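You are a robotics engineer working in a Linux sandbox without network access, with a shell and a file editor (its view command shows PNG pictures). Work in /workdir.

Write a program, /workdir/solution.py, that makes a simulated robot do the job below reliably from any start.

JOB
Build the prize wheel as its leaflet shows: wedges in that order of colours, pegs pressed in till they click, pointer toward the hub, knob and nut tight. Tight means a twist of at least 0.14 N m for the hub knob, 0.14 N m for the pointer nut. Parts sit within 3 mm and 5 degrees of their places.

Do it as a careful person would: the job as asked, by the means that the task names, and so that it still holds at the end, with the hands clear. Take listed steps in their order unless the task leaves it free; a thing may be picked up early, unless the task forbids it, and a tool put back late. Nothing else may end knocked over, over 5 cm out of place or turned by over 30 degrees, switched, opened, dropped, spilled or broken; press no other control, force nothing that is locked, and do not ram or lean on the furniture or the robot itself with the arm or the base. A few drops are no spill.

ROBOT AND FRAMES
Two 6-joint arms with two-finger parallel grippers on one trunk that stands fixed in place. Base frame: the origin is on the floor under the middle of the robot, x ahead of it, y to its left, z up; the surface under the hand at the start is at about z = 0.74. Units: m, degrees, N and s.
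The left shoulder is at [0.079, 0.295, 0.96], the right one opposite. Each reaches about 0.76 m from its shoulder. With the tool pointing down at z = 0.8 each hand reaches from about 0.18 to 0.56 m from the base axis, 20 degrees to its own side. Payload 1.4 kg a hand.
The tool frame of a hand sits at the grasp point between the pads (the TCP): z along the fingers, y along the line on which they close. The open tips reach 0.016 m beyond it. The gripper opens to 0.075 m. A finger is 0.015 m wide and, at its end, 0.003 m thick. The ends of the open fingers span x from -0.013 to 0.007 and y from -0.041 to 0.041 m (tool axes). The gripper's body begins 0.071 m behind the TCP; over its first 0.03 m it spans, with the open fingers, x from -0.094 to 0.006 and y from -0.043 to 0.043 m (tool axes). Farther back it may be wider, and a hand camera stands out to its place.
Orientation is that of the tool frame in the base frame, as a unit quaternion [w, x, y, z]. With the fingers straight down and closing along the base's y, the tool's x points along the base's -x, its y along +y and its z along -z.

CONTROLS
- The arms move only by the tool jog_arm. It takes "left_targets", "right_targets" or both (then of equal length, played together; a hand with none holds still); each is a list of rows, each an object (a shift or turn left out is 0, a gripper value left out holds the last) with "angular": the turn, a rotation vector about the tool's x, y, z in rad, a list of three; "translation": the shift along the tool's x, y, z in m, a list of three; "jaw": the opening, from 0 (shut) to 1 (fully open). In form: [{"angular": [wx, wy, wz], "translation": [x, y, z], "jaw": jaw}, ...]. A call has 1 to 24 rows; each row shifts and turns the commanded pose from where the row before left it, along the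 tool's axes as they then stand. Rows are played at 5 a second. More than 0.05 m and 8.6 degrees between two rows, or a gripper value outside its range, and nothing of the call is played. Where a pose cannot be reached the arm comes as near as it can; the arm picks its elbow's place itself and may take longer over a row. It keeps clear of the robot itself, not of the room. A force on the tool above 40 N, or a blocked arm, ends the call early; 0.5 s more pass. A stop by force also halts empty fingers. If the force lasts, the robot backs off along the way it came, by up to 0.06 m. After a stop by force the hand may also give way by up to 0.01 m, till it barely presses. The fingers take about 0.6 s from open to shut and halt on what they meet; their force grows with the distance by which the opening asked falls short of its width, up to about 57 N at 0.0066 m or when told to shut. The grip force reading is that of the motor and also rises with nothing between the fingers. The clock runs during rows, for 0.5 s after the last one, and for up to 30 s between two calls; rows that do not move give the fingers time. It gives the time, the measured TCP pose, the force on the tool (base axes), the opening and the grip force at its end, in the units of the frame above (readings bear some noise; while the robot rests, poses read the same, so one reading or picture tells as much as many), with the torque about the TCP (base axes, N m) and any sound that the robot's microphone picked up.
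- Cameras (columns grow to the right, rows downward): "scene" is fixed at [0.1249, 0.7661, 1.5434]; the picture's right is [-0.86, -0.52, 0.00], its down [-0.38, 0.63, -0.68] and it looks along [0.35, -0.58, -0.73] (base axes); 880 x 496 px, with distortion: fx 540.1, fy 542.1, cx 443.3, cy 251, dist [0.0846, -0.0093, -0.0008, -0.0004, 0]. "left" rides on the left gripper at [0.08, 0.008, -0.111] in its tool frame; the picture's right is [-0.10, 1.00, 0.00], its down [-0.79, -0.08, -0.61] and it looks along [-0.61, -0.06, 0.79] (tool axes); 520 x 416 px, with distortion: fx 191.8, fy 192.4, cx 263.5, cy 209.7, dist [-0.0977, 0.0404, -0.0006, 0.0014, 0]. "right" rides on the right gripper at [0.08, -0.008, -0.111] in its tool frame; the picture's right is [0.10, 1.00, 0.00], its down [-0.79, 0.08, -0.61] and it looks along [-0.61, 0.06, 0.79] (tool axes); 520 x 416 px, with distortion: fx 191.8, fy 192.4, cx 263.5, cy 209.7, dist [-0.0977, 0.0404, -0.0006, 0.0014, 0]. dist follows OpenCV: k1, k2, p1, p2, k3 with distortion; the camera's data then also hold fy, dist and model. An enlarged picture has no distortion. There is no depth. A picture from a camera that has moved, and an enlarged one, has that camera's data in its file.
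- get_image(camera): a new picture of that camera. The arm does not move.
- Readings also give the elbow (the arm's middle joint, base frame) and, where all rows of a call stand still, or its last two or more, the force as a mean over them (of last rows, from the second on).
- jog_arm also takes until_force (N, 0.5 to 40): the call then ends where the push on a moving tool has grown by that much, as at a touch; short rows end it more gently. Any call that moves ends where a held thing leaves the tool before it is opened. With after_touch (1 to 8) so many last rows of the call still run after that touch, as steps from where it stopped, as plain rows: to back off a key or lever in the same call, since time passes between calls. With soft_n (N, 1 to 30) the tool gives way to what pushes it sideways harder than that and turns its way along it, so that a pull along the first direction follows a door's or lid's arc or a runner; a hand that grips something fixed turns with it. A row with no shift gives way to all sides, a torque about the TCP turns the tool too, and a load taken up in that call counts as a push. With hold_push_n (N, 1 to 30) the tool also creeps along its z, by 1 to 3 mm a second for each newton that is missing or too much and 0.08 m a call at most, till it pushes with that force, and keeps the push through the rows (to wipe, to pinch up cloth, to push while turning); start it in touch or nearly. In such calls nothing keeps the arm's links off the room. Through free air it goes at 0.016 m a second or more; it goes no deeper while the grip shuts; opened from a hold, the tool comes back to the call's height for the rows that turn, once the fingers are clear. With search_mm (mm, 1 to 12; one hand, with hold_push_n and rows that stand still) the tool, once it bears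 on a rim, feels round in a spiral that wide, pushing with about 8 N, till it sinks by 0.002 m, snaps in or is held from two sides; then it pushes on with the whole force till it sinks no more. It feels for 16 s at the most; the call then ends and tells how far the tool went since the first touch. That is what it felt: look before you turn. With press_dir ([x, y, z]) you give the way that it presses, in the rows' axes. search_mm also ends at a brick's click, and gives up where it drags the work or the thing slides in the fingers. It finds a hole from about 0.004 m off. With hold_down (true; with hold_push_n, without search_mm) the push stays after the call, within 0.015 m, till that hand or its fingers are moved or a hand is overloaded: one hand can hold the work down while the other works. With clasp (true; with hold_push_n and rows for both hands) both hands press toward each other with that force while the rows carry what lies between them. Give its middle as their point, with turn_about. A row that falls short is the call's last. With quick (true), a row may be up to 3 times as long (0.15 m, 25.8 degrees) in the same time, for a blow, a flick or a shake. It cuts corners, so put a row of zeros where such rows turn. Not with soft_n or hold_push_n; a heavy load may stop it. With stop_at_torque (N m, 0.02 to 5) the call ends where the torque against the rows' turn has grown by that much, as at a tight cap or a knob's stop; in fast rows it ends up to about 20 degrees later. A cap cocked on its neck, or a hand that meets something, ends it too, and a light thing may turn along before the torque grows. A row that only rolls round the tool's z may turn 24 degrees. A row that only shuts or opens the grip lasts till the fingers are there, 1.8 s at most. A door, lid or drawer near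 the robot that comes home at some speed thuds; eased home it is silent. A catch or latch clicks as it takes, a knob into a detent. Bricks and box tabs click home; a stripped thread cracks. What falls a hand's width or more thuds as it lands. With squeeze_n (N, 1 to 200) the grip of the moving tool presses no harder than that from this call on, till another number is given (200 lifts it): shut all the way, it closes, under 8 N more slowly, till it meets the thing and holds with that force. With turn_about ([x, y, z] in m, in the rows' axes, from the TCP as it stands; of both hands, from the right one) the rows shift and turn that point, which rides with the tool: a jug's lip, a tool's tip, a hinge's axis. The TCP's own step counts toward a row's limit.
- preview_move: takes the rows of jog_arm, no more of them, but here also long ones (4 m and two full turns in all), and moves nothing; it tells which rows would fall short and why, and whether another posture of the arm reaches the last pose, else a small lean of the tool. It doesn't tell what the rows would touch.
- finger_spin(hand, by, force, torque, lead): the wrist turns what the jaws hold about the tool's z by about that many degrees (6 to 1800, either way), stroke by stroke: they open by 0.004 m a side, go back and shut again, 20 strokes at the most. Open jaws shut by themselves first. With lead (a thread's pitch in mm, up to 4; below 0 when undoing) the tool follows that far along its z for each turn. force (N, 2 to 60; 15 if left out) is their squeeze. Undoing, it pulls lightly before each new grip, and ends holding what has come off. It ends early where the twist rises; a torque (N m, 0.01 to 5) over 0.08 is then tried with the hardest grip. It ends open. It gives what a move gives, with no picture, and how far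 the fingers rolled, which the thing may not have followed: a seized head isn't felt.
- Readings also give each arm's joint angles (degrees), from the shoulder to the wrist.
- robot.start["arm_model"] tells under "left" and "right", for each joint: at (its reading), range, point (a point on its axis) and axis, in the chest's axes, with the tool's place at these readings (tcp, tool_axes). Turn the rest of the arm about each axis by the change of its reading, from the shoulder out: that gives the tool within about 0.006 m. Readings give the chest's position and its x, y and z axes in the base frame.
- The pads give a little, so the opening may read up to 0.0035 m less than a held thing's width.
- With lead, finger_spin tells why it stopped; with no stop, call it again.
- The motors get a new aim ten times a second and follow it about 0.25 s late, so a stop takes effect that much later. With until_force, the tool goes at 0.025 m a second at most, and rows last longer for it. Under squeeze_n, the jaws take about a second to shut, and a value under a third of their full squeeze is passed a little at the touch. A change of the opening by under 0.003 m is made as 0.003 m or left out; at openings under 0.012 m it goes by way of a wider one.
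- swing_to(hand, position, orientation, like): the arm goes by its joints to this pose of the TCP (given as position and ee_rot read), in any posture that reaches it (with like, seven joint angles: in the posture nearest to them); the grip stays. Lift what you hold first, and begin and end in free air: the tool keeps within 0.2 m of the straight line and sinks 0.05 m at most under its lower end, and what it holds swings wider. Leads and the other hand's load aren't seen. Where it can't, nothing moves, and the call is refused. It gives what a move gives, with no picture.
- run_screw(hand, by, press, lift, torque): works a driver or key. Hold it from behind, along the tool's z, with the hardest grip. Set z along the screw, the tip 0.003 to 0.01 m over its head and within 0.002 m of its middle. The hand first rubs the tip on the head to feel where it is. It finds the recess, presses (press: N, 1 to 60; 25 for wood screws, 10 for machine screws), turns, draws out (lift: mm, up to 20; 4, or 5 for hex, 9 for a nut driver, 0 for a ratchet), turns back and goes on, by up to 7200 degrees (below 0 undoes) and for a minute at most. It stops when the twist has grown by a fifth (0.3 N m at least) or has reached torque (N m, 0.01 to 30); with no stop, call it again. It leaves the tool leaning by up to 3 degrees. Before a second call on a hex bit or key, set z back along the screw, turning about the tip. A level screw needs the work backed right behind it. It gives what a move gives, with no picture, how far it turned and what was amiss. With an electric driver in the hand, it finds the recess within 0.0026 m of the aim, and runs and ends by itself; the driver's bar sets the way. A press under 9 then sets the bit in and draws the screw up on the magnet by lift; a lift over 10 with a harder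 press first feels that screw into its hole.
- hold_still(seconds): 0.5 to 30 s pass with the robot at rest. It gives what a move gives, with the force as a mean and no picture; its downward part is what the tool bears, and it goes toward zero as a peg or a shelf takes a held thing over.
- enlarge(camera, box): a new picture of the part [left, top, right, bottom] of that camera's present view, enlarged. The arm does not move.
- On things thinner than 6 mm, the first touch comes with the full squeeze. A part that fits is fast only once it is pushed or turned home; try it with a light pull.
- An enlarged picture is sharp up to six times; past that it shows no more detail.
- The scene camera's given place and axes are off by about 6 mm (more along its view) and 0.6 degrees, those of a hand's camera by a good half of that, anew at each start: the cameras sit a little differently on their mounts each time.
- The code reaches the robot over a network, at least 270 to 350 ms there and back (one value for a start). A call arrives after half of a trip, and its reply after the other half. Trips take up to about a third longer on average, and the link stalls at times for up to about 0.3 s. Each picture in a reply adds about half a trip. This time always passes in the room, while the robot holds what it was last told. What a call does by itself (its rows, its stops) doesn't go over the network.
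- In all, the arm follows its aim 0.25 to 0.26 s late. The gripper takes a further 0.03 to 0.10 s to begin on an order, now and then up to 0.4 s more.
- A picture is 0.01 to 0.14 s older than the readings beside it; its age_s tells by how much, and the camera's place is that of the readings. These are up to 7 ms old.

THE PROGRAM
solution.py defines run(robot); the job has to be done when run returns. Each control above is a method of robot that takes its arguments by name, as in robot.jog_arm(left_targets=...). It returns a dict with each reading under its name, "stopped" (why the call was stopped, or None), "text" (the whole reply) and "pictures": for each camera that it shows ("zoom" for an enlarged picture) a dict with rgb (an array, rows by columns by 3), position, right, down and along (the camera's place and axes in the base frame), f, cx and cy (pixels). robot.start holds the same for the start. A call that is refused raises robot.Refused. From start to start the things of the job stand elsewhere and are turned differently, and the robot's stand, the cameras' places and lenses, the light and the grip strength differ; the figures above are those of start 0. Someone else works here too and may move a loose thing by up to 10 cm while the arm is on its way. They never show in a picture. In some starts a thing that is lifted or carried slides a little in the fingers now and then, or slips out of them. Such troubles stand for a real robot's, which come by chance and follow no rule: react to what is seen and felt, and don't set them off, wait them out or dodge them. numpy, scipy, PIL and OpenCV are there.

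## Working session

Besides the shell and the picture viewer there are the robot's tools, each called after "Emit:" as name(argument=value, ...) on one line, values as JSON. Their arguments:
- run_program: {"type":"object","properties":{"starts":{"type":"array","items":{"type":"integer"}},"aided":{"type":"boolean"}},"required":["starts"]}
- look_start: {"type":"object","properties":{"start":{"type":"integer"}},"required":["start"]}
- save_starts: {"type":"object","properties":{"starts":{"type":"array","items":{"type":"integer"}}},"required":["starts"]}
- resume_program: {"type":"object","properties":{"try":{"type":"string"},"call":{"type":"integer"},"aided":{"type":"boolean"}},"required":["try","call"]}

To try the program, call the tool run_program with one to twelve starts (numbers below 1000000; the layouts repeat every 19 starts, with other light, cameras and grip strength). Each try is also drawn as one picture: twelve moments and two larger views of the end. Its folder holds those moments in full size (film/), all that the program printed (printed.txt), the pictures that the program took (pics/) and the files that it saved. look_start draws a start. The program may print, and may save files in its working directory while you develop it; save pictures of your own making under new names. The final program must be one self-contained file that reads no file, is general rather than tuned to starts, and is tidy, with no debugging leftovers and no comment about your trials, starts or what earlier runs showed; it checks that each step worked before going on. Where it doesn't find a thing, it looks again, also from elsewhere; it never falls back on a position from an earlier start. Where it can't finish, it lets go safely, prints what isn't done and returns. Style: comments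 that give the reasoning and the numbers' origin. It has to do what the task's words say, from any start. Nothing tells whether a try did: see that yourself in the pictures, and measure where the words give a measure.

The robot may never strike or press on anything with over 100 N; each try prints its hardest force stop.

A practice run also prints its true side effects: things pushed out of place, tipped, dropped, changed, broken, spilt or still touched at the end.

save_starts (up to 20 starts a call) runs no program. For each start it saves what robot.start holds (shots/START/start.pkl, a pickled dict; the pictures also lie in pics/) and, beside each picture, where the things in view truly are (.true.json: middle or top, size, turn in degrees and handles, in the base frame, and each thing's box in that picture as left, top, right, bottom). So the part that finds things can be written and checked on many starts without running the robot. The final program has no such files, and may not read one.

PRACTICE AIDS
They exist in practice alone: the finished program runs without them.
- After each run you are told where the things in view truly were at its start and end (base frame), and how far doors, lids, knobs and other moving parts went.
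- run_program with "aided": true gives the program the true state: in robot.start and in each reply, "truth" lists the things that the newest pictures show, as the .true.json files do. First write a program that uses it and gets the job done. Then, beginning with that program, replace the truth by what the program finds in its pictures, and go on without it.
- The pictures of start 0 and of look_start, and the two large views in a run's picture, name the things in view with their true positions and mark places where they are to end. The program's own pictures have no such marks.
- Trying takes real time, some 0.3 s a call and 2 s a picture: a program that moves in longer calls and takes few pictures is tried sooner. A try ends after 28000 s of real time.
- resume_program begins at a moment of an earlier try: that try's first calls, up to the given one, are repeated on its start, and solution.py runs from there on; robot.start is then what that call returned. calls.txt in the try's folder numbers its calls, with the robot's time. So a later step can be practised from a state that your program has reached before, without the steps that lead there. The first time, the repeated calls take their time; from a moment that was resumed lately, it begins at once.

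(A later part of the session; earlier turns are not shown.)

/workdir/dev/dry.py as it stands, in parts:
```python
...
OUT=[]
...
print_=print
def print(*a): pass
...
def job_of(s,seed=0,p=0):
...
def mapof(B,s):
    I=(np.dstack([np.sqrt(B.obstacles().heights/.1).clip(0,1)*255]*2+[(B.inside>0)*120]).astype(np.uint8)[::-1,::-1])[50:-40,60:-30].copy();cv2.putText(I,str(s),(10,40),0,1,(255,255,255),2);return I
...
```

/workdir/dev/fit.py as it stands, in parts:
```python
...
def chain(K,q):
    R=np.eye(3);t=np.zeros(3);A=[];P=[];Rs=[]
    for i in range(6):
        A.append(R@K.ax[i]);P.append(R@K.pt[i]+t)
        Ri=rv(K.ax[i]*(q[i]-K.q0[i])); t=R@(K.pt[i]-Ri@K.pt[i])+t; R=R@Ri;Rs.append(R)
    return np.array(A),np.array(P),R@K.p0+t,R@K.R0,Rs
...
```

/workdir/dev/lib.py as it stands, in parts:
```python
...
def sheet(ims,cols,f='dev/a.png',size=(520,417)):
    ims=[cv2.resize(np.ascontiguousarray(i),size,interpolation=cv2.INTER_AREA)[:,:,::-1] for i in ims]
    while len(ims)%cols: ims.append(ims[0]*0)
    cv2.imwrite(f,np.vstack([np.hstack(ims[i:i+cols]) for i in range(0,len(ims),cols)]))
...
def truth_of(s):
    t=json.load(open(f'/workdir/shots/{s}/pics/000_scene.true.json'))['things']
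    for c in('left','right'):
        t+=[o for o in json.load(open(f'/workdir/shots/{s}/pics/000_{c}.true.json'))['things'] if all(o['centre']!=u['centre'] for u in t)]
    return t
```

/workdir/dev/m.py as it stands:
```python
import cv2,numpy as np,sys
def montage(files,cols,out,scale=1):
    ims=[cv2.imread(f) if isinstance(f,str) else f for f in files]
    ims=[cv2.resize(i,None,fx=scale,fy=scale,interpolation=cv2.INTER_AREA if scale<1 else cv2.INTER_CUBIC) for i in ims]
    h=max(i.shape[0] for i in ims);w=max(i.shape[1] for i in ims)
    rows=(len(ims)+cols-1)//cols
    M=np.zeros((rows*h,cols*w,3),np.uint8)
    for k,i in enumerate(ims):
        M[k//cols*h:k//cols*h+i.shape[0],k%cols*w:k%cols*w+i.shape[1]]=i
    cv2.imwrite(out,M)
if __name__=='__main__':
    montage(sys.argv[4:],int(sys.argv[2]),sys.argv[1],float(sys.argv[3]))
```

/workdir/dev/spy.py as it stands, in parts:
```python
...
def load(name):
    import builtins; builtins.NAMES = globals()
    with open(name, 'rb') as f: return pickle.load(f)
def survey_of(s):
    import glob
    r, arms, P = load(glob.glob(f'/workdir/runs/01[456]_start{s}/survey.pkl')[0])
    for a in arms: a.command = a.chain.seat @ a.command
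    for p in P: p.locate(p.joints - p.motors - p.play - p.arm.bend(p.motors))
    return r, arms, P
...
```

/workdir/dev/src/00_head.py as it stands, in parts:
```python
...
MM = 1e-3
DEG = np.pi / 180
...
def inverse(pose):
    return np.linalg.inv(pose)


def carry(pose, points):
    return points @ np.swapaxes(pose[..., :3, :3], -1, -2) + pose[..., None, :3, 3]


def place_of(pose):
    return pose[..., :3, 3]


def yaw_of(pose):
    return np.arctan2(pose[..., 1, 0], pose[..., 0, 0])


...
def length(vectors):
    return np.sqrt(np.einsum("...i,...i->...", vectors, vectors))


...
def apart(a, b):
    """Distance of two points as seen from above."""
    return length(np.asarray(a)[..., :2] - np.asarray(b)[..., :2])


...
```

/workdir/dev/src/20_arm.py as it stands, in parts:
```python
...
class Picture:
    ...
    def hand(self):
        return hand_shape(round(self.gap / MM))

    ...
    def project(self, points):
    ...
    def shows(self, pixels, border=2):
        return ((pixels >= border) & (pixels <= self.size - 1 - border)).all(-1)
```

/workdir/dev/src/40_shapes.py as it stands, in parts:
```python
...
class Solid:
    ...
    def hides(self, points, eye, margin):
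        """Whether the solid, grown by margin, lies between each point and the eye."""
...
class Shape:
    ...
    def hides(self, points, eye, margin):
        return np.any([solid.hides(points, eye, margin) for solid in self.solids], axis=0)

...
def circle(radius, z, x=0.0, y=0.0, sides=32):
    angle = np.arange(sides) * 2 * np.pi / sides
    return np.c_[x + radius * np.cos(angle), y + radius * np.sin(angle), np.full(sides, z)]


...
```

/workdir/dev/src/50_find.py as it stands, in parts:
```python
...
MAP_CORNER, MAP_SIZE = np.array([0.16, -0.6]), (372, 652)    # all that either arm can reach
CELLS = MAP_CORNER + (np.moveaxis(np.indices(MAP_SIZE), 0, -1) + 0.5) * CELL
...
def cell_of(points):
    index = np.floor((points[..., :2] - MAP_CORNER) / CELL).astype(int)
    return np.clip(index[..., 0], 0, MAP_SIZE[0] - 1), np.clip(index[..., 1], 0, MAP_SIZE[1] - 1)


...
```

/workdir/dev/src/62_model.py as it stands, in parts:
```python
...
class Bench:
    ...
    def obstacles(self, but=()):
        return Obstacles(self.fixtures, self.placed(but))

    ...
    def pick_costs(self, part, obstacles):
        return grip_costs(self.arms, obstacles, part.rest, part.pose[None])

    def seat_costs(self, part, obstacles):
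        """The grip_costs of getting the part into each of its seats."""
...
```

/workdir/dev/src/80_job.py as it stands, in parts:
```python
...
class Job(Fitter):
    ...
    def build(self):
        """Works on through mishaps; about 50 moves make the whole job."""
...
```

```bash
cd /workdir; cat dev/src/75_fitting.py; cat dev/spy.py dev/lib.py dev/full.py; nproc; free -g
```

```text
# ---------------------------------------------------------------------------------------------
# Fitting the parts
# ---------------------------------------------------------------------------------------------

# Twists as the wrist reads them, which is up to 0.1 N m too much for its own friction.
CLUTCH = 0.23    # squeeze times width while running down: the fingers slip before the stand turns
SEATED = 0.17    # a free thread reads 0.14 at the most
TIGHT = 0.36     # well over the 0.14 that is asked for


class Fitter(Hands):

    def sight_wheel(self):
        self.sight(self.bench.wheel(), place_of(self.bench.stand.pose) + 0.045 * UP, np.array([0.08, 0.08, 0.03]), 4)

    def sight_seat(self, part, entry):
        """A last look, from the hand that will do the work, at what the part goes onto."""
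        bench = self.bench
        if part.shape in (WEDGE, PEG, COLLAR, KNOB):
            self.sight_wheel()
        elif part.shape is DISC:
            self.sight(bench.fixed(), place_of(bench.stand.pose) + 0.045 * UP, np.array([0.08, 0.08, 0.03]), 1)
        else:
            self.sight(bench.fixed(), entry, 0.035, 1)

    def lay_wedge(self, goal, entry):
        """The ribs leave no play at the seat, but they flare: down farther out, then in toward the hub."""
        arm, outside, to_tool = self.arm, goal @ shift(3 * MM), inverse(self.load.pose)
        arm.glide(shift(z=entry + 4 * MM) @ outside @ to_tool)
        arm.settle(shift(z=entry + 4 * MM) @ outside @ to_tool, 1 * MM)
        if self.lower(outside) > 2.5 * MM:
            return False
        arm.glide(shift(z=-1 * MM) @ goal @ shift(-5 * MM) @ to_tool, 2 * MM)
        note('wedge in', difference(self.arm.pose @ self.load.pose, goal) * 1000)  # dev
        return True

    def slip_on(self, goal, entry):
        if not self.probe(goal, entry, 4 * MM):
            return False
        if self.load.part.shape is PEG:
            return self.lower(shift(z=PEG_RELEASE) @ goal, 0) < 4 * MM
        return self.lower(goal) < 2.5 * MM

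    def start_thread(self, goal, entry):
        """Knob and nut sink only 2 mm before they meet the thread; after one stroke it holds them."""
        arm = self.arm
        if not self.probe(goal, entry, 1 * MM):
            return False
        arm.grip(0.0, 1.5 * CLUTCH / self.load.width)
        arm.follow(shift(z=self.height_over(goal)) @ goal @ STROKE @ inverse(self.load.pose), 2)
        note('first stroke', (place_of(arm.pose @ self.load.pose) - place_of(goal)) / MM, arm.moment[2] * 1000)  # dev
        if self.comes_up():
            arm.grip(0.0, SQUEEZE)
            return False
        return True

    def fit(self, part, goal):
        """Brings the held part to its seat."""
        bench, entry = self.bench, self.bench.seats(part)[1]
        anchor = bench.disc if part.shape in (WEDGE, PEG) else bench.stand
        seat = inverse(anchor.pose) @ goal
        for _ in range(4):
            self.travel(shift(z=entry + 0.025) @ anchor.pose @ seat @ inverse(self.load.pose))
            self.check_load()
            self.sight_seat(part, place_of(anchor.pose @ seat) + entry * UP)
            goal = anchor.pose @ seat
            if {WEDGE: self.lay_wedge, KNOB: self.start_thread, NUT: self.start_thread}.get(part.shape, self.slip_on)(goal, entry):
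                break
            self.arm.glide(shift(z=entry + 0.025 - self.height_over(goal)) @ self.arm.pose)
        else:
            raise Trouble(f"the {part.name} does not go in")
        part.fitted = True
        self.let_go(shift(z=self.height_over(goal) * (part.shape in (PEG, KNOB, NUT))) @ goal)
        self.confirm(part)

    def confirm(self, part):
        """One look at a part that was just left on the stand; a doubt calls for a look from all sides."""
        # A peg may lean until it is pressed; the pointer droops by 10 degrees until the nut is tight.
        loose = not part.done or part.shape is POINTER
        pose, merit = self.spot(part, spread_of(5 if loose else 2, 4, 1, 3))
        if merit < 0.25 or part.done and length(place_of(pose) - place_of(part.pose)) > 2.5 * MM:
            self.unsure = True
        elif loose:
            part.pose = pose

    def hover_over(self, part, rest, costs):
        """Brings the best hand for it over a part on the stand. Returns the grip, its width and the gap."""
        side, grip = cheapest(costs)
        note('HOVER', part.name, SIDES[side], costs.min())  # dev
        if np.isinf(costs.min()):
            raise Trouble(f"no hand can get at the {part.name}")
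        self.use(self.arms[side])
        hold, width, pose = rest.grips[grip], rest.widths[grip], flattened(part.pose, part.pose[2, 3])
        gap = self.opening(pose @ hold, width, part)
        self.travel(shift(z=HOVER) @ pose @ hold, gap)
        return hold, width, gap

    def press(self, peg):
        """Takes a peg that stands in its hole by the head, and pushes it down until it clicks."""
        bench, disc = self.bench, self.bench.disc
        seat = inverse(disc.pose) @ bench.seat_under(peg)
        costs = grip_costs(self.arms, bench.obstacles([peg]), PEG_HEAD, (disc.pose @ seat)[None])[:, 0]
        hold, width, gap = self.hover_over(peg, PEG_HEAD, costs)
        arm = self.arm
        self.sight_wheel()
        pose, merit = self.spot(peg, spread_of(4, 1, 1, 2))
        if merit < 0.25:
            raise Trouble(f"the {peg.name} is not in its hole")
        # A peg that leans has its head off the hole.
        home, head = disc.pose @ seat @ hold, shift(z=0.03)
        self.reach_for(peg, shift(*(place_of(pose @ head) - place_of(disc.pose @ seat @ head))) @ home, gap)
        self.close_on(peg, width, 200)
        arm.heard, arm.tip = "", place_of(inverse(hold) @ head)
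        for push in (6, 14, 21, 26, 30, 33):
            arm.glide(home, 3 * MM, push)
            note('push', push, difference(arm.pose, home)[3:] / MM, arm.force[2])  # dev
            if "snap" in arm.heard:
                break
        arm.glide(home, 3 * MM)
        peg.pose, peg.fast, arm.tip = disc.pose @ seat, True, np.zeros(3)
        arm.grip(gap)
        arm.glide(shift(z=HOVER) @ arm.pose)
        self.sight_wheel()
        self.confirm(peg)
        if "snap" not in arm.heard:
            raise Trouble(f"the {peg.name} did not click")

    def tighten(self, part, tools):
        """Twists a seated knob or nut with the hardest grip; whether it reached the end of its thread."""
        arm, axis = self.arm, upright(place_of(part.pose))
        arm.grip(0.0)
        start, twists = arm.pose, []
        # The wrist gives 0.17 N m a degree. The push keeps the stand from turning along.
        for angle in np.arange(0, 45) * DEG:
            q = arm.chain.joints(axis @ turn(2, -angle) @ inverse(axis) @ start)
            arm.send([arm.aim(q + arm.give(10), np.eye(6)[5])])
            twists.append(arm.moment[2])
            if twists[-1] > TIGHT or len(twists) > 6 and np.mean(twists[-5:]) < SEATED - 0.03:
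                break
        note('tighten', np.array(twists) * 100)  # dev
        arm.send([arm.aim(arm.joints)])
        return twists[-1] > TIGHT

    def screw(self, part):
        """Runs a knob or nut that has caught its thread down to its seat, and tightens it."""
        bench = self.bench
        part.pose = shift(z=3 * MM) @ bench.seats(part)[0][0]    # halfway down the thread
        costs = stroke_costs(self.arms, bench.obstacles([part]), part.rest, part.pose[None])[:, 0]
        hold, width, gap = self.hover_over(part, part.rest, costs)
        arm = self.arm
        self.sight_seat(part, place_of(part.pose))
        tools = shift(z=3 * MM) @ bench.seats(part)[0][0] @ STROKE @ hold
        self.reach_for(part, tools[0], gap)
        # 7 mm of thread take 40 to 50 strokes.
        for stroke in range(1, 71):
            self.close_on(part, width, CLUTCH / width)
            arm.follow(tools)
            twist = arm.moment[2]
            note('stroke', stroke, (place_of(arm.pose) - place_of(tools[-1])) / MM, 'gap', arm.gap / MM, 'Mz %.0f' % (twist * 1000), level=1 + (twist < .14))  # dev
            self.return_stroke(tools, gap)
            if twist > SEATED or stroke > 45 and stroke % 5 == 0:
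                part.fast = self.tighten(part, tools)
                self.return_stroke(tools, gap)
                if part.fast:
                    break
        arm.glide(shift(z=HOVER) @ arm.pose)
        if not part.fast:
            raise Trouble(f"the {part.name} does not tighten")
        for clamped in [part] + [bench.parts["pointer"]] * (part.shape is NUT):
            clamped.pose = bench.seats(clamped)[0][0]
        self.sight_seat(part, place_of(part.pose))
        self.confirm(part)

    def return_stroke(self, tools, gap):
        """With open fingers, from wherever on the stroke the hand is, back to its beginning."""
        arm = self.arm
        arm.grip(gap)
        arm.follow(tools[max(np.argmin([length(difference(tool, arm.pose)[:3]) for tool in tools]), 1)::-1])
        if length(place_of(arm.pose) - place_of(tools[0])) > 3.5 * MM:
            arm.settle(tools[0], 1.5 * MM)

    def turn_wheel(self, angle):
        """Turns the wheel by its hub or, once the collar is on that, by a peg."""
        bench, disc = self.bench, self.bench.disc
        wheel, options = bench.wheel(), []
        by_hub = not bench.parts["collar"].fitted
        rest = disc.rest if by_hub else PEG_HEAD
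        # A long turn is made in shares; the more of them, the dearer.
        for shares in range(1, int(abs(angle) / (45 * DEG)) + 2):
            path = turn(2, np.linspace(0, angle / shares, int(abs(angle) / shares / (15 * DEG)) + 2))
            for handle in [disc] if by_hub else [part for part in wheel if part.shape is PEG]:
                on_disc = inverse(disc.pose) @ handle.pose
                costs = np.maximum(grip_costs(self.arms, bench.obstacles(wheel), rest, disc.pose @ path @ on_disc).max(1),
                                   grip_costs(self.arms, bench.obstacles([handle]), rest, handle.pose[None])[:, 0])
                options.append((costs.min() + shares, costs, shares, path, handle))
        _, costs, shares, path, handle = min(options, key=lambda option: option[0])
        note('TURN', angle / DEG, shares)  # dev
        hold, width, _ = self.hover_over(handle, rest, costs)
        self.sight_wheel()
        self.slide(wheel, handle, inverse(disc.pose) @ handle.pose @ hold, width, (disc.pose @ path)[1:])
        self.sight_wheel()
        if shares > 1:
            self.turn_wheel(angle * (1 - 1 / shares))
import pickle, time, os
np.set_printoptions(suppress=True, precision=3, linewidth=220)
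class Spy:
    """dev wrapper: counts calls"""
    def __init__(s, robot, n=0):
        s.robot = robot; s.start = robot.start; s.Refused = robot.Refused; s.n = n; s.truth = None; s.spent = 0
    def __getattr__(s, name):
        if name.startswith('__') or name == 'robot': raise AttributeError(name)
        f = getattr(s.robot, name)
        def call(**kw):
            s.n += 1; t = time.time()
            r = f(**kw); s.spent += time.time() - t
            if 'truth' in r: s.truth = r['truth']; log_truth(r['truth'])
            return r
        return call
    def __getstate__(s): return {'n': s.n, 'start': s.start, 'spent': s.spent}
    def __setstate__(s, d): s.__dict__.update(d)
SEEN = []; T0 = time.time()
def log_truth(t):
    t = t['things'] if isinstance(t, dict) else t; out = []; first = not SEEN
    for o in t:
        v = np.r_[np.array(o['centre']) * 1000 - [0, 0, 740], o.get('yaw', 0), o.get('tilt', 0)]; name = o['name'].split()[-1]
        if name in ('bearing', 'collar', 'post') or (name == 'peg' and v[4] < 20): v[3] = 0
        near = [k for k, (n, u) in enumerate(SEEN) if n == name and np.abs(u - v)[:3].max() < 8]
        if near and (np.abs(SEEN[near[-1]][1] - v) <= [2, 2, 1, 2, 1]).all(): continue
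        for k in near[::-1]: SEEN.pop(k)
        SEEN.append((name, v)); out.append('%s(%d,%d,%d y%d t%d)' % (name, *np.rint(v)))
    job = DEV.get('job'); held = job and job.load and job.load.part.name.split()[-1 if 'wedge' in job.load.part.name else 0]
    if out: note('T', *out, level=1 + (first or len(out) == 1 and out[0].split('(')[0] == held))
class _P(pickle.Pickler):
    def reducer_override(s, o):
        if isinstance(o, type) and o.__name__ in globals() and globals()[o.__name__] is o: return (eval, ('NAMES[%r]' % o.__name__,))
        return NotImplemented
def save(name, obj):
    with open(name, 'wb') as f: _P(f).dump(obj)
def load(name):
    import builtins; builtins.NAMES = globals()
    with open(name, 'rb') as f: return pickle.load(f)
def survey_of(s):
    import glob
    r, arms, P = load(glob.glob(f'/workdir/runs/01[456]_start{s}/survey.pkl')[0])
    for a in arms: a.command = a.chain.seat @ a.command
    for p in P: p.locate(p.joints - p.motors - p.play - p.arm.bend(p.motors))
    return r, arms, P
DEV = {'level': 1, 'n': 0, 'pics': [], 'robot': None, 'ck': 0}
def fmt(v):
    if isinstance(v, (float, np.floating)): return '%.2f' % v
    if isinstance(v, np.ndarray): return '[' + ' '.join('%.1f' % u for u in v.ravel()) + ']'
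    return str(v)
def note(*a, level=1):
    if level > 1: a = ('~', *a)
    line = '#%d ' % (DEV['robot'].n if DEV['robot'] else 0) + ' '.join(map(fmt, a))
    with open('log.txt', 'a') as f: f.write(line + '\n')
def show(picture, name, shape, before, seen, merit):
    d = difference(seen.pose, before)
    note(name, 'q', seen.quality, 'merit', float(merit), d[:3] / DEG, d[3:] / MM)
    im = picture.rgb.copy()
    for u, v in drawn_lines(picture, shape, seen.pose, [(picture.hand, picture.tool)])[0]: cv2.circle(im, (int(u * 16), int(v * 16)), 12, (0, 255, 0), -1, cv2.LINE_AA, 4)
    n = DEV['robot'].n
    cv2.putText(im, '%d %s %.2f' % (n, name, seen.quality), (4, 20), 0, .7, (255, 255, 0), 2)
    os.makedirs('fits', exist_ok=True); cv2.imwrite('fits/%04d.jpg' % n, im[:, :, ::-1])
def checkpoint(job):
    for a in job.arms: a.reply = None
    os.makedirs('ck', exist_ok=True); B = job.bench
    state = dict(arms=[{k: v for k, v in a.__dict__.items() if k not in ('robot', 'lens')} for a in job.arms], arm=job.arms.index(job.arm),
                 parts={k: (p.pose, p.rests.index(p.rest), p.fitted, {u: v for u, v in p.__dict__.items() if u not in ('name', 'shape', 'colour', 'period', 'rests', 'rest', 'pose', 'fitted')}) for k, p in B.parts.items()},
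                 bench={k: (v.astype(np.float16) if getattr(v, 'dtype', None) in (np.float32, np.float64) and v.shape == MAP_SIZE else v) for k, v in B.__dict__.items() if k not in ('arms', 'parts', 'stand', 'disc')},
                 load=job.load and (job.load.part.name, *job.load[1:]), lens=[{k: v for k, v in a.lens.items() if k != 'rgb'} for a in job.arms],
                 rest={k: v for k, v in job.__dict__.items() if k not in ('arms', 'arm', 'bench', 'load')})
    save('ck/%d.pkl' % DEV['robot'].n, state); note('CHECKPOINT')
def restore(robot, run, n):
    s = load(f'/workdir/runs/{run}/ck/{n}.pkl'); robot = DEV['robot'] = Spy(robot, n)
    job = Job.__new__(Job); job.arms = []; DEV['job'] = job; job.unsure = job.shaken = False; job.__dict__.update(s['rest'])
    for d, lens in zip(s['arms'], s['lens']):
        a = Arm.__new__(Arm); a.__dict__.update(d); a.robot = robot; a.heard = ''; a.shunned = d.get('shunned', []); a.tip = d.get('tip', np.zeros(3)); a.trim = a.trim * ('tip' in d); a.lens = dict(lens, rgb=np.zeros((416, 520, 3), np.uint8)); job.arms.append(a)
    job.arm = job.arms[s['arm']]; B = job.bench = Bench(job.arms)
    B.__dict__.update({k: (v.astype(np.float32) if getattr(v, 'dtype', None) == np.float16 else v) for k, v in s['bench'].items()})
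    for k, (pose, rest, fitted, more) in s['parts'].items(): p = B.parts[k]; p.pose, p.rest, p.fitted = pose, p.rests[rest], fitted; p.__dict__.update(more)
    job.load = s['load'] and Load(B.parts[s['load'][0]], *s['load'][1:])
    return job
def after_survey(robot, s):
    old, arms, P = survey_of(s); robot = DEV['robot'] = Spy(robot, old.n)
    for a in arms: a.robot = robot; a.tip = np.zeros(3); a.heard = ''; a.shunned = []
    job = Job.__new__(Job); job.arms = arms; job.arm = arms[1]; job.load = None; DEV['job'] = job; job.unsure = job.shaken = False; job.bench = Bench(arms)
    job.take_stock(P); checkpoint(job)
    return job
def verdict():
    t = DEV['robot'].truth
    if not t: return
    t = t['things'] if isinstance(t, dict) else t; by = collections.defaultdict(list)
    for o in t: by[o['name'].split()[-1]].append(o)
    if not by['stand'] or not by['disc']: return
    S, D = by['stand'][0], by['disc'][0]; out = []
    for k, v in by.items():
        out.append(k + ' ' + ' '.join('%d/%d/%d' % (np.rint(apart(o['centre'], D['centre']) / MM), np.rint(o['centre'][2] * 1000 - 740), o.get('tilt', 0)) + ('y%d' % wrap(o['yaw'] - S['yaw'], 60 if k == 'wedge' else 360) if k in ('wedge', 'pointer') else '') for o in v))
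    note('VERDICT', '; '.join(out))
def run(robot):
    import traceback
    try: main(robot)
    except Exception: note(traceback.format_exc()[-900:]); print('failed')
    verdict(); note('END', 'real', time.time() - T0)
import glob,pickle,sys,json,time
for _f in sorted(glob.glob('/workdir/dev/src/*.py')): exec(compile(open(_f).read(),_f,'exec'))
sys.path.insert(0,'/workdir/dev')
from m import montage
np.set_printoptions(suppress=True,precision=3,linewidth=200)
class Fake:
    def __init__(s,start): s.start=start
def mkpic(arm,raw,play,gap=0.075):
    p=Picture(raw,None);p.arm,p.play,p.gap=arm,play,gap
    p.motors=arm.chain.joints(camera_pose(raw)@inverse(arm.chain.mount));p.locate();return p
exec(open('/workdir/dev/spy.py').read())
def sheet(ims,cols,f='dev/a.png',size=(520,417)):
    ims=[cv2.resize(np.ascontiguousarray(i),size,interpolation=cv2.INTER_AREA)[:,:,::-1] for i in ims]
    while len(ims)%cols: ims.append(ims[0]*0)
    cv2.imwrite(f,np.vstack([np.hstack(ims[i:i+cols]) for i in range(0,len(ims),cols)]))
def rectify(p,o,u,v,x0,x1,y0,y1,k=10,grid=5):
    X,Y=np.meshgrid(np.arange(x0*k,x1*k)/k,np.arange(y1*k,y0*k,-1)/k)
    px=p.project(np.array(o)+(X[...,None]*np.array(u)+Y[...,None]*np.array(v))*MM).astype(np.float32)
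    im=cv2.remap(p.rgb,px[...,0],px[...,1],cv2.INTER_CUBIC);ov=im.copy()
    for x in range(int(np.ceil(x0/grid))*grid,x1,grid):
        cv2.line(ov,(int((x-x0)*k),0),(int((x-x0)*k),9999),(0,255,255) if x else (255,0,255),1)
        if x%(2*grid)==0: cv2.putText(im,str(x),(int((x-x0)*k)+2,12),0,.4,(255,255,0),1);cv2.putText(ov,str(x),(int((x-x0)*k)+2,12),0,.4,(255,255,0),1)
    for y in range(int(np.ceil(y0/grid))*grid,y1,grid):
        cv2.line(ov,(0,int((y1-y)*k)),(9999,int((y1-y)*k)),(0,255,255) if y else (255,0,255),1)
        if y%(2*grid)==0: cv2.putText(im,str(y),(2,int((y1-y)*k)-2),0,.4,(255,255,0),1);cv2.putText(ov,str(y),(2,int((y1-y)*k)-2),0,.4,(255,255,0),1)
    return cv2.addWeighted(im,.65,ov,.35,0)
def side(p,o,*a,**k):
    d=np.array(o)-place_of(p.pose);u=unit(np.cross(d,UP));return rectify(p,o,u,UP,*a,**k)
def top(p,o,yaw,*a,**k):
    c,s=np.cos(yaw*DEG),np.sin(yaw*DEG);return rectify(p,o,[c,s,0],[-s,c,0],*a,**k)
def pack(ims,W=2000,f='dev/a.png'):
    out=np.zeros((4000,W,3),np.uint8);x=y=h=0
    for i in ims:
        if x+i.shape[1]>W: x=0;y+=h+4;h=0
        out[y:y+i.shape[0],x:x+i.shape[1]]=i;x+=i.shape[1]+4;h=max(h,i.shape[0])
    cv2.imwrite(f,out[:y+h,:,::-1])
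def overlay(p,items,screens=(),k=1):
    im=cv2.resize(p.rgb,None,fx=k,fy=k,interpolation=cv2.INTER_CUBIC).copy()
    for (shape,pose),col in zip(items,itertools.cycle([(0,255,0),(255,0,255),(0,255,255),(255,255,0)])):
        for u,v in drawn_lines(p,shape,pose,screens)[0]: cv2.circle(im,(int(((u+.5)*k-.5)*16),int(((v+.5)*k-.5)*16)),10,col,-1,cv2.LINE_AA,4)
    return im
def sd(rot,yaw,xy,z): return np.diag(np.r_[rot*DEG,rot*DEG,yaw*DEG,xy*MM,xy*MM,z*MM]**2)
def judge(arms,verbose=True):
    obs=load('/workdir/dev/obs.pkl');E=[];X=[]
    for k,p,rel,c,tr in obs:
        p.arm=arms[SIDES.index(p.arm.side)];p.locate();T=p.pose@rel;E.append(carry(T,c[None])[0]-tr);X.append(tr)
    E=np.array(E);X=np.array(X);A=np.concatenate([-cross_matrix(X-X.mean(0)),np.tile(np.eye(3),(len(X),1,1))],2).reshape(-1,6)
    w=np.linalg.lstsq(A,E.ravel(),rcond=None)[0];R=(E.ravel()-A@w).reshape(-1,3)
    if verbose:
        for o,r in zip(obs,R): print('  %-8s'%o[0],np.round(r/MM,1),np.round(o[1].joints/DEG))
    print('rigid',w[:3]/DEG,w[3:]/MM,'rms',R.std(0)/MM)

def truth_of(s):
    t=json.load(open(f'/workdir/shots/{s}/pics/000_scene.true.json'))['things']
    for c in('left','right'):
        t+=[o for o in json.load(open(f'/workdir/shots/{s}/pics/000_{c}.true.json'))['things'] if all(o['centre']!=u['centre'] for u in t)]
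    return t
def main(robot):
    robot = DEV['robot'] = Spy(robot); job = DEV['job'] = Job(robot)
    job.prepare(); job.build(); job.retire()
2
               total        used        free      shared  buff/cache   available
Mem:               3           0           3           0           0           3
Swap:              0           0           0
```

```bash
cd /workdir; cat > dev/dry2.py <<'EOF'
exec(open('dev/dry.py').read().split("if __name__")[0])
MISHAPS=0
_co=Job.carry_out
def co(s,part,legs):
    if np.isinf(min(l.cost for l in legs)):
        for p in part:
            B=s.bench;o=B.obstacles([p])
            print_('  ',p.name,(place_of(p.pose)/MM).round(),'yaw',round(yaw_of(p.footing)/DEG),'dist',[round(apart(place_of(p.pose),a.chain.base),3) for a in s.arms],'pick',B.pick_costs(p,o).min((1,2)).round(1),'reach',B.pick_costs(p,None).min((1,2)).round(1),'seat',B.seat_costs(p,o).min((1,2)).round(1) if B.stand.fitted else '')
            s.bad=p
    return _co(s,part,legs)
Job.carry_out=co
ims=[]
for s in map(int,sys.argv[1:]):
    J=job_of(s);OUT.clear();print_(s);J.bad=None;J.build()
    I=mapof(J.bench,s)
    if J.bad:
        i,j=cell_of(place_of(J.bad.pose));cv2.circle(I,(MAP_SIZE[1]-1-int(j)-60,MAP_SIZE[0]-1-int(i)-50),25,(0,0,255),2)
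    cv2.imwrite(f'dev/fail{s}.png',I)
EOF
export OMP_NUM_THREADS=1; (python dev/dry2.py 0 2 4 6 7 10 > dev/o1 2>&1 &  python dev/dry2.py 11 15 3 8 9 18 > dev/o2 2>&1; wait); cat dev/o1 dev/o2
python - <<'EOF'
import cv2,numpy as np
L=[cv2.imread(f'/workdir/dev/fail{s}.png') for s in (0,2,4,6,7,10,11,15,3,8,9,18)]
print(L[0].shape)
cv2.imwrite('/workdir/dev/a.png',cv2.resize(np.vstack([np.hstack(L[i:i+3]) for i in range(0,12,3)]),None,fx=.85,fy=.85,interpolation=cv2.INTER_AREA))
EOF
```

```text
0
   red wedge [659. -39.   0.] yaw -179 dist [np.float64(0.688), np.float64(0.653)] pick [inf inf] reach [inf inf] seat [0.7 1.4]
2
   peg 6 [720. 139.   8.] yaw 21 dist [np.float64(0.679), np.float64(0.793)] pick [inf inf] reach [inf inf] seat [1.9 1.8]
4
   peg 3 [345. 175.   8.] yaw 68 dist [np.float64(0.312), np.float64(0.554)] pick [inf inf] reach [0.3 0.4] seat [2.3 1.6]
6
   peg 3 [311.  78.   7.] yaw 17 dist [np.float64(0.335), np.float64(0.453)] pick [inf inf] reach [0.1 0.1] seat [2.1 1.3]
7
   peg 2 [566.  86.   8.] yaw 80 dist [np.float64(0.55), np.float64(0.636)] pick [inf inf] reach [inf inf] seat [1.6 2.3]
10
   peg 5 [352. 307.   7.] yaw -58 dist [np.float64(0.292), np.float64(0.674)] pick [inf inf] reach [0.1 inf] seat [1.9 1.5]
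11
   peg 3 [660. 135.   7.] yaw -92 dist [np.float64(0.623), np.float64(0.741)] pick [inf inf] reach [inf inf] seat [1.8 1.9]
   peg 6 [366. 140.  22.] yaw -78 dist [np.float64(0.345), np.float64(0.536)] pick [inf inf] reach [0.1 0.2] seat [1.8 1.9]
15
   peg 4 [303.  32.   8.] yaw 7 dist [np.float64(0.361), np.float64(0.412)] pick [inf inf] reach [0.1 0.1] seat [2.1 1.3]
3
   bearing [682.  49.   0.] yaw -1 dist [np.float64(0.671), np.float64(0.714)] pick [inf inf] reach [inf inf] seat [0. 0.]
8
   pointer [498.  13.   0.] yaw -15 dist [np.float64(0.524), np.float64(0.538)] pick [0.1 0.4] reach [0.1 0.4] seat 
9
   orange wedge [ 478. -220.    0.] yaw 58 dist [np.float64(0.667), np.float64(0.425)] pick [inf  0.] reach [inf  0.] seat 
18
   purple wedge [ 536. -164.    0.] yaw -165 dist [np.float64(0.665), np.float64(0.495)] pick [inf 0.1] reach [inf 0.1] seat 
(282, 562, 3)
```

View /workdir/dev/a.png

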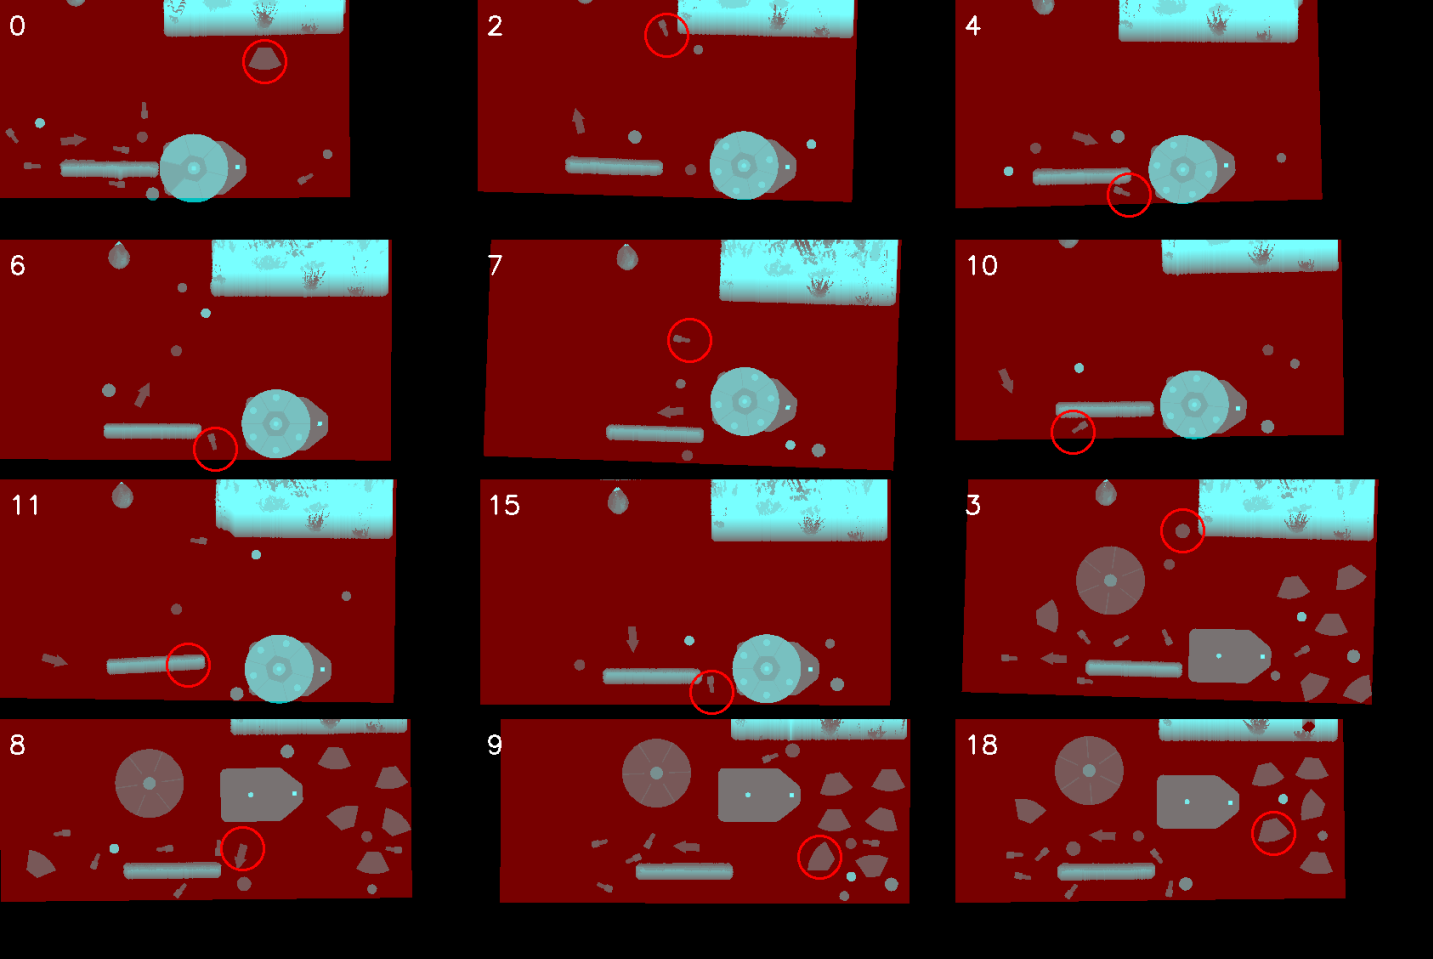

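```bash
cd /workdir; cat > dev/t.py <<'EOF'
exec(open('dev/lib.py').read())
ims=[]
for s,pt in ((11,(.366,.14,.01)),(4,(.345,.175,.01)),(10,(.352,.307,.01)),(6,(.311,.078,.01))):
    r,arms,P=survey_of(s)
    a2,poses,inside,H=load(f'dev/found/{s}.pkl')
    print(s, np.unique(H[(CELLS[...,0]>.25)&(CELLS[...,0]<.45)].round(3))[:20])
    pt=np.array(pt)
    Q=[p for p in P if p.shows(p.project(pt[None]),50)[0] and not p.hand.hides(carry(inverse(p.tool),pt[None]),place_of(inverse(p.tool)@p.pose),.004)[0]]
    Q.sort(key=lambda p:length(place_of(p.pose)-pt))
    for p in Q[:4]:
        u,v=p.project(pt[None])[0].astype(int);ims.append(p.rgb[max(v-40,0):v+40,max(u-50,0):u+50])
sheet(ims,4,size=(400,320))
print(json.dumps(truth_of(11))[:100])
print([ (o['name'],o['centre'],o.get('size')) for o in truth_of(11) if 'wedge' not in o['name']])
EOF
python dev/t.py; cat dev/src/50_find.py
```

```text
11 [0.    0.016 0.019 0.021 0.022 0.025 0.027 0.028 0.031 0.034 0.035 0.037 0.04  0.043 0.046 0.049 0.05 ]
4 [0.    0.016 0.019 0.021 0.022 0.025 0.027 0.028 0.031 0.034 0.035 0.037 0.04  0.043 0.046 0.049 0.05 ]
10 [0.    0.016 0.019 0.021 0.022 0.025 0.027 0.028 0.031 0.034 0.035 0.037 0.04  0.043 0.046 0.049 0.05  0.052]
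6 [0.    0.016 0.019 0.021 0.022 0.025 0.027 0.028 0.031 0.034 0.035 0.037 0.04  0.043 0.046 0.049 0.05 ]
[{"name": "wheel stand", "centre": [0.54, 0.019, 0.79], "size": [0.192, 0.124, 0.1], "yaw": -90.0, "
[('wheel stand', [0.54, 0.019, 0.79], [0.192, 0.124, 0.1]), ('thrust bearing', [0.358, -0.038, 0.746], [0.032, 0.032, 0.012]), ('wheel disc', [0.605, 0.284, 0.756], [0.16, 0.16, 0.032]), ('hub collar', [0.38, 0.031, 0.745], [0.024, 0.024, 0.01]), ('pointer post', [0.629, -0.01, 0.77], [0.021, 0.021, 0.06]), ('pointer', [0.375, 0.458, 0.745], [0.06, 0.028, 0.01]), ('wheel peg', [0.432, 0.128, 0.747], [0.014, 0.014, 0.037]), ('wheel peg', [0.376, 0.122, 0.762], [0.014, 0.014, 0.037]), ('wheel peg', [0.661, 0.125, 0.747], [0.014, 0.014, 0.037]), ('wheel peg', [0.415, -0.05, 0.747], [0.014, 0.014, 0.037])]
# ---------------------------------------------------------------------------------------------
# Finding the parts: colours voted into a map of the table, then shapes fitted to the best views
# ---------------------------------------------------------------------------------------------

CELL = 2 * MM
MAP_CORNER, MAP_SIZE = np.array([0.16, -0.6]), (372, 652)    # all that either arm can reach
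CELLS = MAP_CORNER + (np.moveaxis(np.indices(MAP_SIZE), 0, -1) + 0.5) * CELL

# Shades as logarithms of ratios to the table's own colour, which takes out exposure and colour
# cast: brightness, red over green, blue over green.
SHADES = {"table": [(0.1, 0, 0), (-0.1, 0, 0), (-0.38, -0.01, 0)],
          "other": [(0.12, 0.14, -0.08), (-0.3, 0.14, -0.08), (0.3, 0.25, -0.18)],
          "white": [(0.6, 0.11, -0.02), (0.35, 0.1, 0.02), (0.1, 0.1, 0.05)],
          "black": [(-1.05, 0.06, 0.05), (-0.55, 0.09, 0.05)],
          "navy": [(-0.1, -0.02, 0.3), (-0.75, -0.11, 0.4)],
          "red": [(0, 0.6, 0), (-0.5, 0.8, 0)],
          "orange": [(0.2, 0.42, -0.42), (-0.1, 0.55, -0.65)],
          "yellow": [(0.25, 0.15, -0.5), (0, 0.24, -0.85), (-0.3, 0.25, -0.55)],
          "green": [(0.1, -0.32, -0.3), (-0.4, -0.5, -0.45)],
          "blue": [(0.22, -0.26, 0.32), (-0.3, -0.4, 0.42)],
          "purple": [(0.2, 0.28, 0.42), (-0.3, 0.42, 0.62)]}
COLOURS = list(SHADES)
UNSEEN = len(COLOURS)


def at_height(places, height):
    return np.concatenate([places[..., :2], np.broadcast_to(height, places.shape[:-1])[..., None]], -1)


def cell_of(points):
    index = np.floor((points[..., :2] - MAP_CORNER) / CELL).astype(int)
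    return np.clip(index[..., 0], 0, MAP_SIZE[0] - 1), np.clip(index[..., 1], 0, MAP_SIZE[1] - 1)


def grown(image, margin):
    """Each cell takes the largest value within margin of it."""
    width = 2 * int(round(margin / CELL)) + 1
    disc = length(np.moveaxis(np.indices((width, width)) - width // 2, 0, -1)) <= width / 2 - 0.2
    return cv2.dilate(image.astype(np.float32), disc.astype(np.uint8)).astype(image.dtype)


def silhouette(picture, solids, pose):
    mask = np.zeros(picture.rgb.shape[:2], np.uint8)
    for solid in solids:
        pixels = np.clip(picture.project(carry(pose, solid.corners)), -5000, 5000)
        cv2.fillConvexPoly(mask, cv2.convexHull(np.rint(pixels).astype(np.int32)), 1)
    return mask


def shades_of(picture):
    tone = np.log(cv2.GaussianBlur(picture.rgb.astype(np.float32), (0, 0), 0.6) + 12)
    return np.dstack([tone.mean(2), tone[..., 0] - tone[..., 1], tone[..., 2] - tone[..., 1]])


def table_shade(pictures):
    """The table's colour in one camera: most of the middle of the work area is bare table."""
    middle, seen = at_height(np.mgrid[0.4:0.65:0.01, -0.25:0.5:0.01].reshape(2, -1).T, 0.0), []
    for picture in pictures:
        pixels = picture.project(middle)
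        columns, rows = pixels[picture.shows(pixels)].astype(int).T
        seen.append(shades_of(picture)[rows, columns])
    return np.median(np.vstack(seen), axis=0)


def colour_labels(picture):
    """The number of each pixel's colour; UNSEEN where the hand is in the way."""
    shade = shades_of(picture) - picture.arm.table_shade
    hand = cv2.dilate(silhouette(picture, picture.hand.solids, picture.tool), np.ones((7, 7))) > 0
    bare = (length(shade[..., 1:]) < 0.04) & ~hand
    if bare.mean() > 0.03:    # the exposure changes from picture to picture
        shade[..., 0] -= np.median(shade[bare, 0])
    weight = np.float32([0.3, 1, 1])    # light and shadow change the brightness most
    shades = np.float32([s for colour in COLOURS for s in SHADES[colour]]) * weight
    number = np.repeat(np.arange(UNSEEN, dtype=np.uint8), [len(SHADES[colour]) for colour in COLOURS])
    return np.where(hand, UNSEEN, number[(2 * (shade * weight) @ shades.T - (shades ** 2).sum(1)).argmax(2)])


def colour_shares(pictures, height, blanked=()):
    """For each colour and cell, the share of the views that show that colour at this height.

    The blanked parts are left out of the pictures, with what they hide.
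    """
    coarse = at_height(cv2.resize(CELLS, None, fx=0.25, fy=0.25, interpolation=cv2.INTER_AREA), height)
    votes, cells = np.zeros((UNSEEN + 1, *MAP_SIZE), np.float32), np.indices(MAP_SIZE)
    for picture in pictures:
        sight = coarse - place_of(picture.pose)
        ahead = unit(sight) @ picture.pose[:3, 2] > 0.3
        # Near and steep views count most: they are sharp, and little hides in them.
        weight = ahead * np.maximum(-unit(sight)[..., 2], 0) ** 2 / length(sight)
        fine = cv2.resize(np.dstack([picture.project(coarse), weight]).astype(np.float32), MAP_SIZE[::-1])
        blank = np.zeros(picture.labels.shape, np.uint8)
        for part in blanked:
            blank |= silhouette(picture, part.shape.solids, part.pose)
        labels = np.where(cv2.dilate(blank, np.ones((5, 5))), UNSEEN, picture.labels)
        label = cv2.remap(labels, fine[..., 0], fine[..., 1], cv2.INTER_NEAREST, borderValue=UNSEEN)
        votes[label, cells[0], cells[1]] += fine[..., 2]
    return votes[:UNSEEN] / np.maximum(votes[:UNSEEN].sum(0), 1e-6)


def plan_of(shape, pose, corner=MAP_CORNER, size=MAP_SIZE):
    """Height of a shape over each cell, 0 beside it."""
    plan = np.zeros(size, np.float32)
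    for corners in sorted((carry(pose, solid.corners) for solid in shape.solids), key=lambda c: c[:, 2].max()):
        outline = np.rint(((corners[:, 1::-1] - corner[::-1]) / CELL - 0.5) * 16).astype(np.int32)
        cv2.fillConvexPoly(plan, cv2.convexHull(outline), float(corners[:, 2].max()), shift=4)
    return plan


def likely_poses(share, inland, part, rest, floor, count):
    """The best matches of the part's plan in a map of its colour. inland: distance to bare table."""
    period = part.period if rest.upright else 360 * DEG
    yaws = np.arange(0, period, 10 * DEG) if period else [0.0]
    half = int(length(carry(rest.pose, part.shape.corners)[:, :2]).max() / CELL) + 5
    stencils = []
    for yaw in yaws:
        plan = plan_of(part.shape, turn(2, yaw) @ rest.pose, np.full(2, -(half + 0.5) * CELL), (2 * half + 1,) * 2) > 0
        border = grown(plan, 7 * MM) & ~grown(plan, 2 * MM)
        stencils.append(np.float32(plan / plan.sum() - 1.2 * border / border.sum()))
    # What is printed on the leaflet has no bare table near it.
    allowed = inland < scipy.ndimage.distance_transform_edt(plan).max() * CELL + 12 * MM
    blobs, found = scipy.ndimage.label((share > 0.25) & allowed)[0], []
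    padded = np.pad(share, 2 * half)
    for rows, columns in scipy.ndimage.find_objects(blobs):
        if share[rows, columns].sum() > 0.25 * plan.sum():
            window = padded[rows.start + half:rows.stop + 3 * half, columns.start + half:columns.stop + 3 * half]
            scores = np.array([cv2.matchTemplate(window, s, cv2.TM_CCORR) for s in stencils]) * allowed[rows, columns]
            for _ in range(count):
                k, *cell = np.unravel_index(scores.argmax(), scores.shape)
                place = CELLS[rows, columns][tuple(cell)]
                found.append((scores.max(), upright(np.r_[place, floor], yaws[k]) @ rest.pose))
                scores[:, apart(CELLS[rows, columns], place) < max(0.3 * part.shape.size, 12 * MM)] = 0
    return [pose for score, pose in sorted(found, key=lambda find: -find[0])[:count] if score > 0.18]


def spread_of(lean, yaw, level, height):
    """Covariance of a pose from its uncertainties in degrees and millimetres."""
    return np.diag(np.r_[lean * DEG, lean * DEG, yaw * DEG, level * MM, level * MM, height * MM] ** 2)


def best_views(pictures, shape, pose, count):
    """The pictures that show most of the shape, from different sides."""
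    points = carry(pose, shape.corners[::len(shape.corners) // 30 + 1])
    worth = []
    for picture in pictures:
        pixels = picture.project(points)
        columns, rows = pixels[picture.shows(pixels, 6)].astype(int).T
        share = (picture.labels[rows, columns] != UNSEEN).sum() / len(points)
        worth.append(share ** 3 * cv2.contourArea(cv2.convexHull(np.float32(np.clip(pixels, -999, 999)))) ** 0.25)
    sights, worth, chosen = unit(np.array([place_of(p.pose) for p in pictures]) - points.mean(0)), np.array(worth), []
    worth *= np.sqrt(np.maximum(sights[:, 2], 0))
    while len(chosen) < count and worth.max() > 0:
        chosen.append(worth.argmax())
        worth *= np.minimum(length(sights - sights[chosen[-1]]) / 0.5, 1) ** 0.5
    return [pictures[k] for k in chosen]


def fit_to_views(pictures, shape, pose, spread, screens=()):
    """Pose and its covariance after a Kalman update by each picture, and their mean quality."""
    wobble, qualities = spread_of(0.1, 0.1, 0.6, 0.6), []    # of a calibrated camera
    for picture in pictures:
        seen = observe(picture, shape, pose, spread + wobble, [(picture.hand, picture.tool), *screens])
        qualities.append(seen.quality)
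        if seen.quality > 0.3:
            gain = spread @ inverse(spread + wobble)
            left = inverse(seen.information + inverse(spread + wobble))
            pose = nudged(pose, gain @ difference(seen.pose, pose))
            spread = spread - gain @ (spread + wobble - left) @ gain.T
    return pose, spread, np.mean(qualities) if qualities else 0.0


def colour_fit(pictures, shape, pose, colour):
    """From 0 to 1: how far this colour fills the shape in the pictures, and ends at its outline."""
    counts = np.zeros((2, 2))
    for picture in pictures:
        mask = silhouette(picture, shape.solids, pose)
        reach = int(2 * MM * picture.focal[0] / length(place_of(pose) - place_of(picture.pose))) + 1
        near, far = (cv2.dilate(mask, np.ones((3, 3)), iterations=k * reach) for k in (1, 2))
        for count, zone in zip(counts, (mask > 0, far > near)):
            labels = picture.labels[zone]
            count += (labels == COLOURS.index(colour)).sum(), (labels != UNSEEN).sum()
    inside, outside = counts[:, 0] / np.maximum(counts[:, 1], 1)
    return np.sqrt(inside) * (1 - outside)


def is_taken(shape, pose, parts):
    core = carry(pose, shape.corners.mean(0)[None])
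    return any(part.shape.distance(carry(inverse(part.pose), core))[0] < 4 * MM for part in parts)


class Plan:
    """The colours of what lies on a floor at this height, give or take doubt millimetres."""

    def __init__(self, pictures, floor=0.0, doubt=2.0, shelves=()):
        self.pictures, self.floor, self.doubt = pictures, floor, doubt
        # In slanting views a part hides the table behind it; only its plan has its colour at both heights.
        low, high = (colour_shares(pictures, floor + height) for height in (3 * MM, 10 * MM))
        self.shares = dict(zip(COLOURS, np.minimum(low, high)))
        self.inland = scipy.ndimage.distance_transform_edt(low[0] < 0.4) * CELL
        for part in shelves:    # on these a part may lie far from any bare table
            self.inland[plan_of(part.shape, part.pose) > 0] = 0

    def candidates(self, part, count, known):
        """Where such a part may be, as (merit, pose, rest), best first."""
        shape, finds = part.shape, []
        spread = spread_of(0.7, 20 if shape is DISC else 0.4 / max(shape.size, 0.05), 2.5, self.doubt)
        for rest in part.rests:
            for pose in likely_poses(self.shares[part.colour], self.inland, part, rest, self.floor, count + 4):
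                views = [] if is_taken(shape, pose, known) else best_views(self.pictures, shape, pose, 3)
                if colour_fit(views, shape, pose, part.colour) > 0.35:
                    pose, _, quality = fit_to_views(views, shape, pose, spread)
                    finds.append((quality * colour_fit(views, shape, pose, part.colour), pose, rest))
        return sorted(finds, key=lambda find: -find[0])


def level(arms, pictures, parts):
    """Moves the frame so that the table is at z = 0, going by the parts that lie on it."""
    feet = np.array([place_of(part.footing) for part in parts if part.pose is not None])
    rows, weight = np.c_[np.ones(len(feet)), feet[:, :2] - [0.5, 0]], np.ones(len(feet))
    for _ in range(5):    # the last term: the robot's stand leans by a degree at most
        plane = np.linalg.solve(rows.T @ (rows * weight[:, None]) + np.diag([0, 1, 1]) * (MM / DEG) ** 2,
                                rows.T @ (weight * feet[:, 2]))
        weight = 1 / (1 + ((feet[:, 2] - rows @ plane) / (1.5 * MM)) ** 2)
    correction = shift(0.5) @ rigid([-plane[2], plane[1], 0], [0, 0, -plane[0]]) @ shift(-0.5)
    for arm in arms:
        arm.reseat(correction)
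    for thing in pictures + [part for part in parts if part.pose is not None]:
        thing.pose = correction @ thing.pose
    for picture in pictures:
        picture.tool = correction @ picture.tool
```

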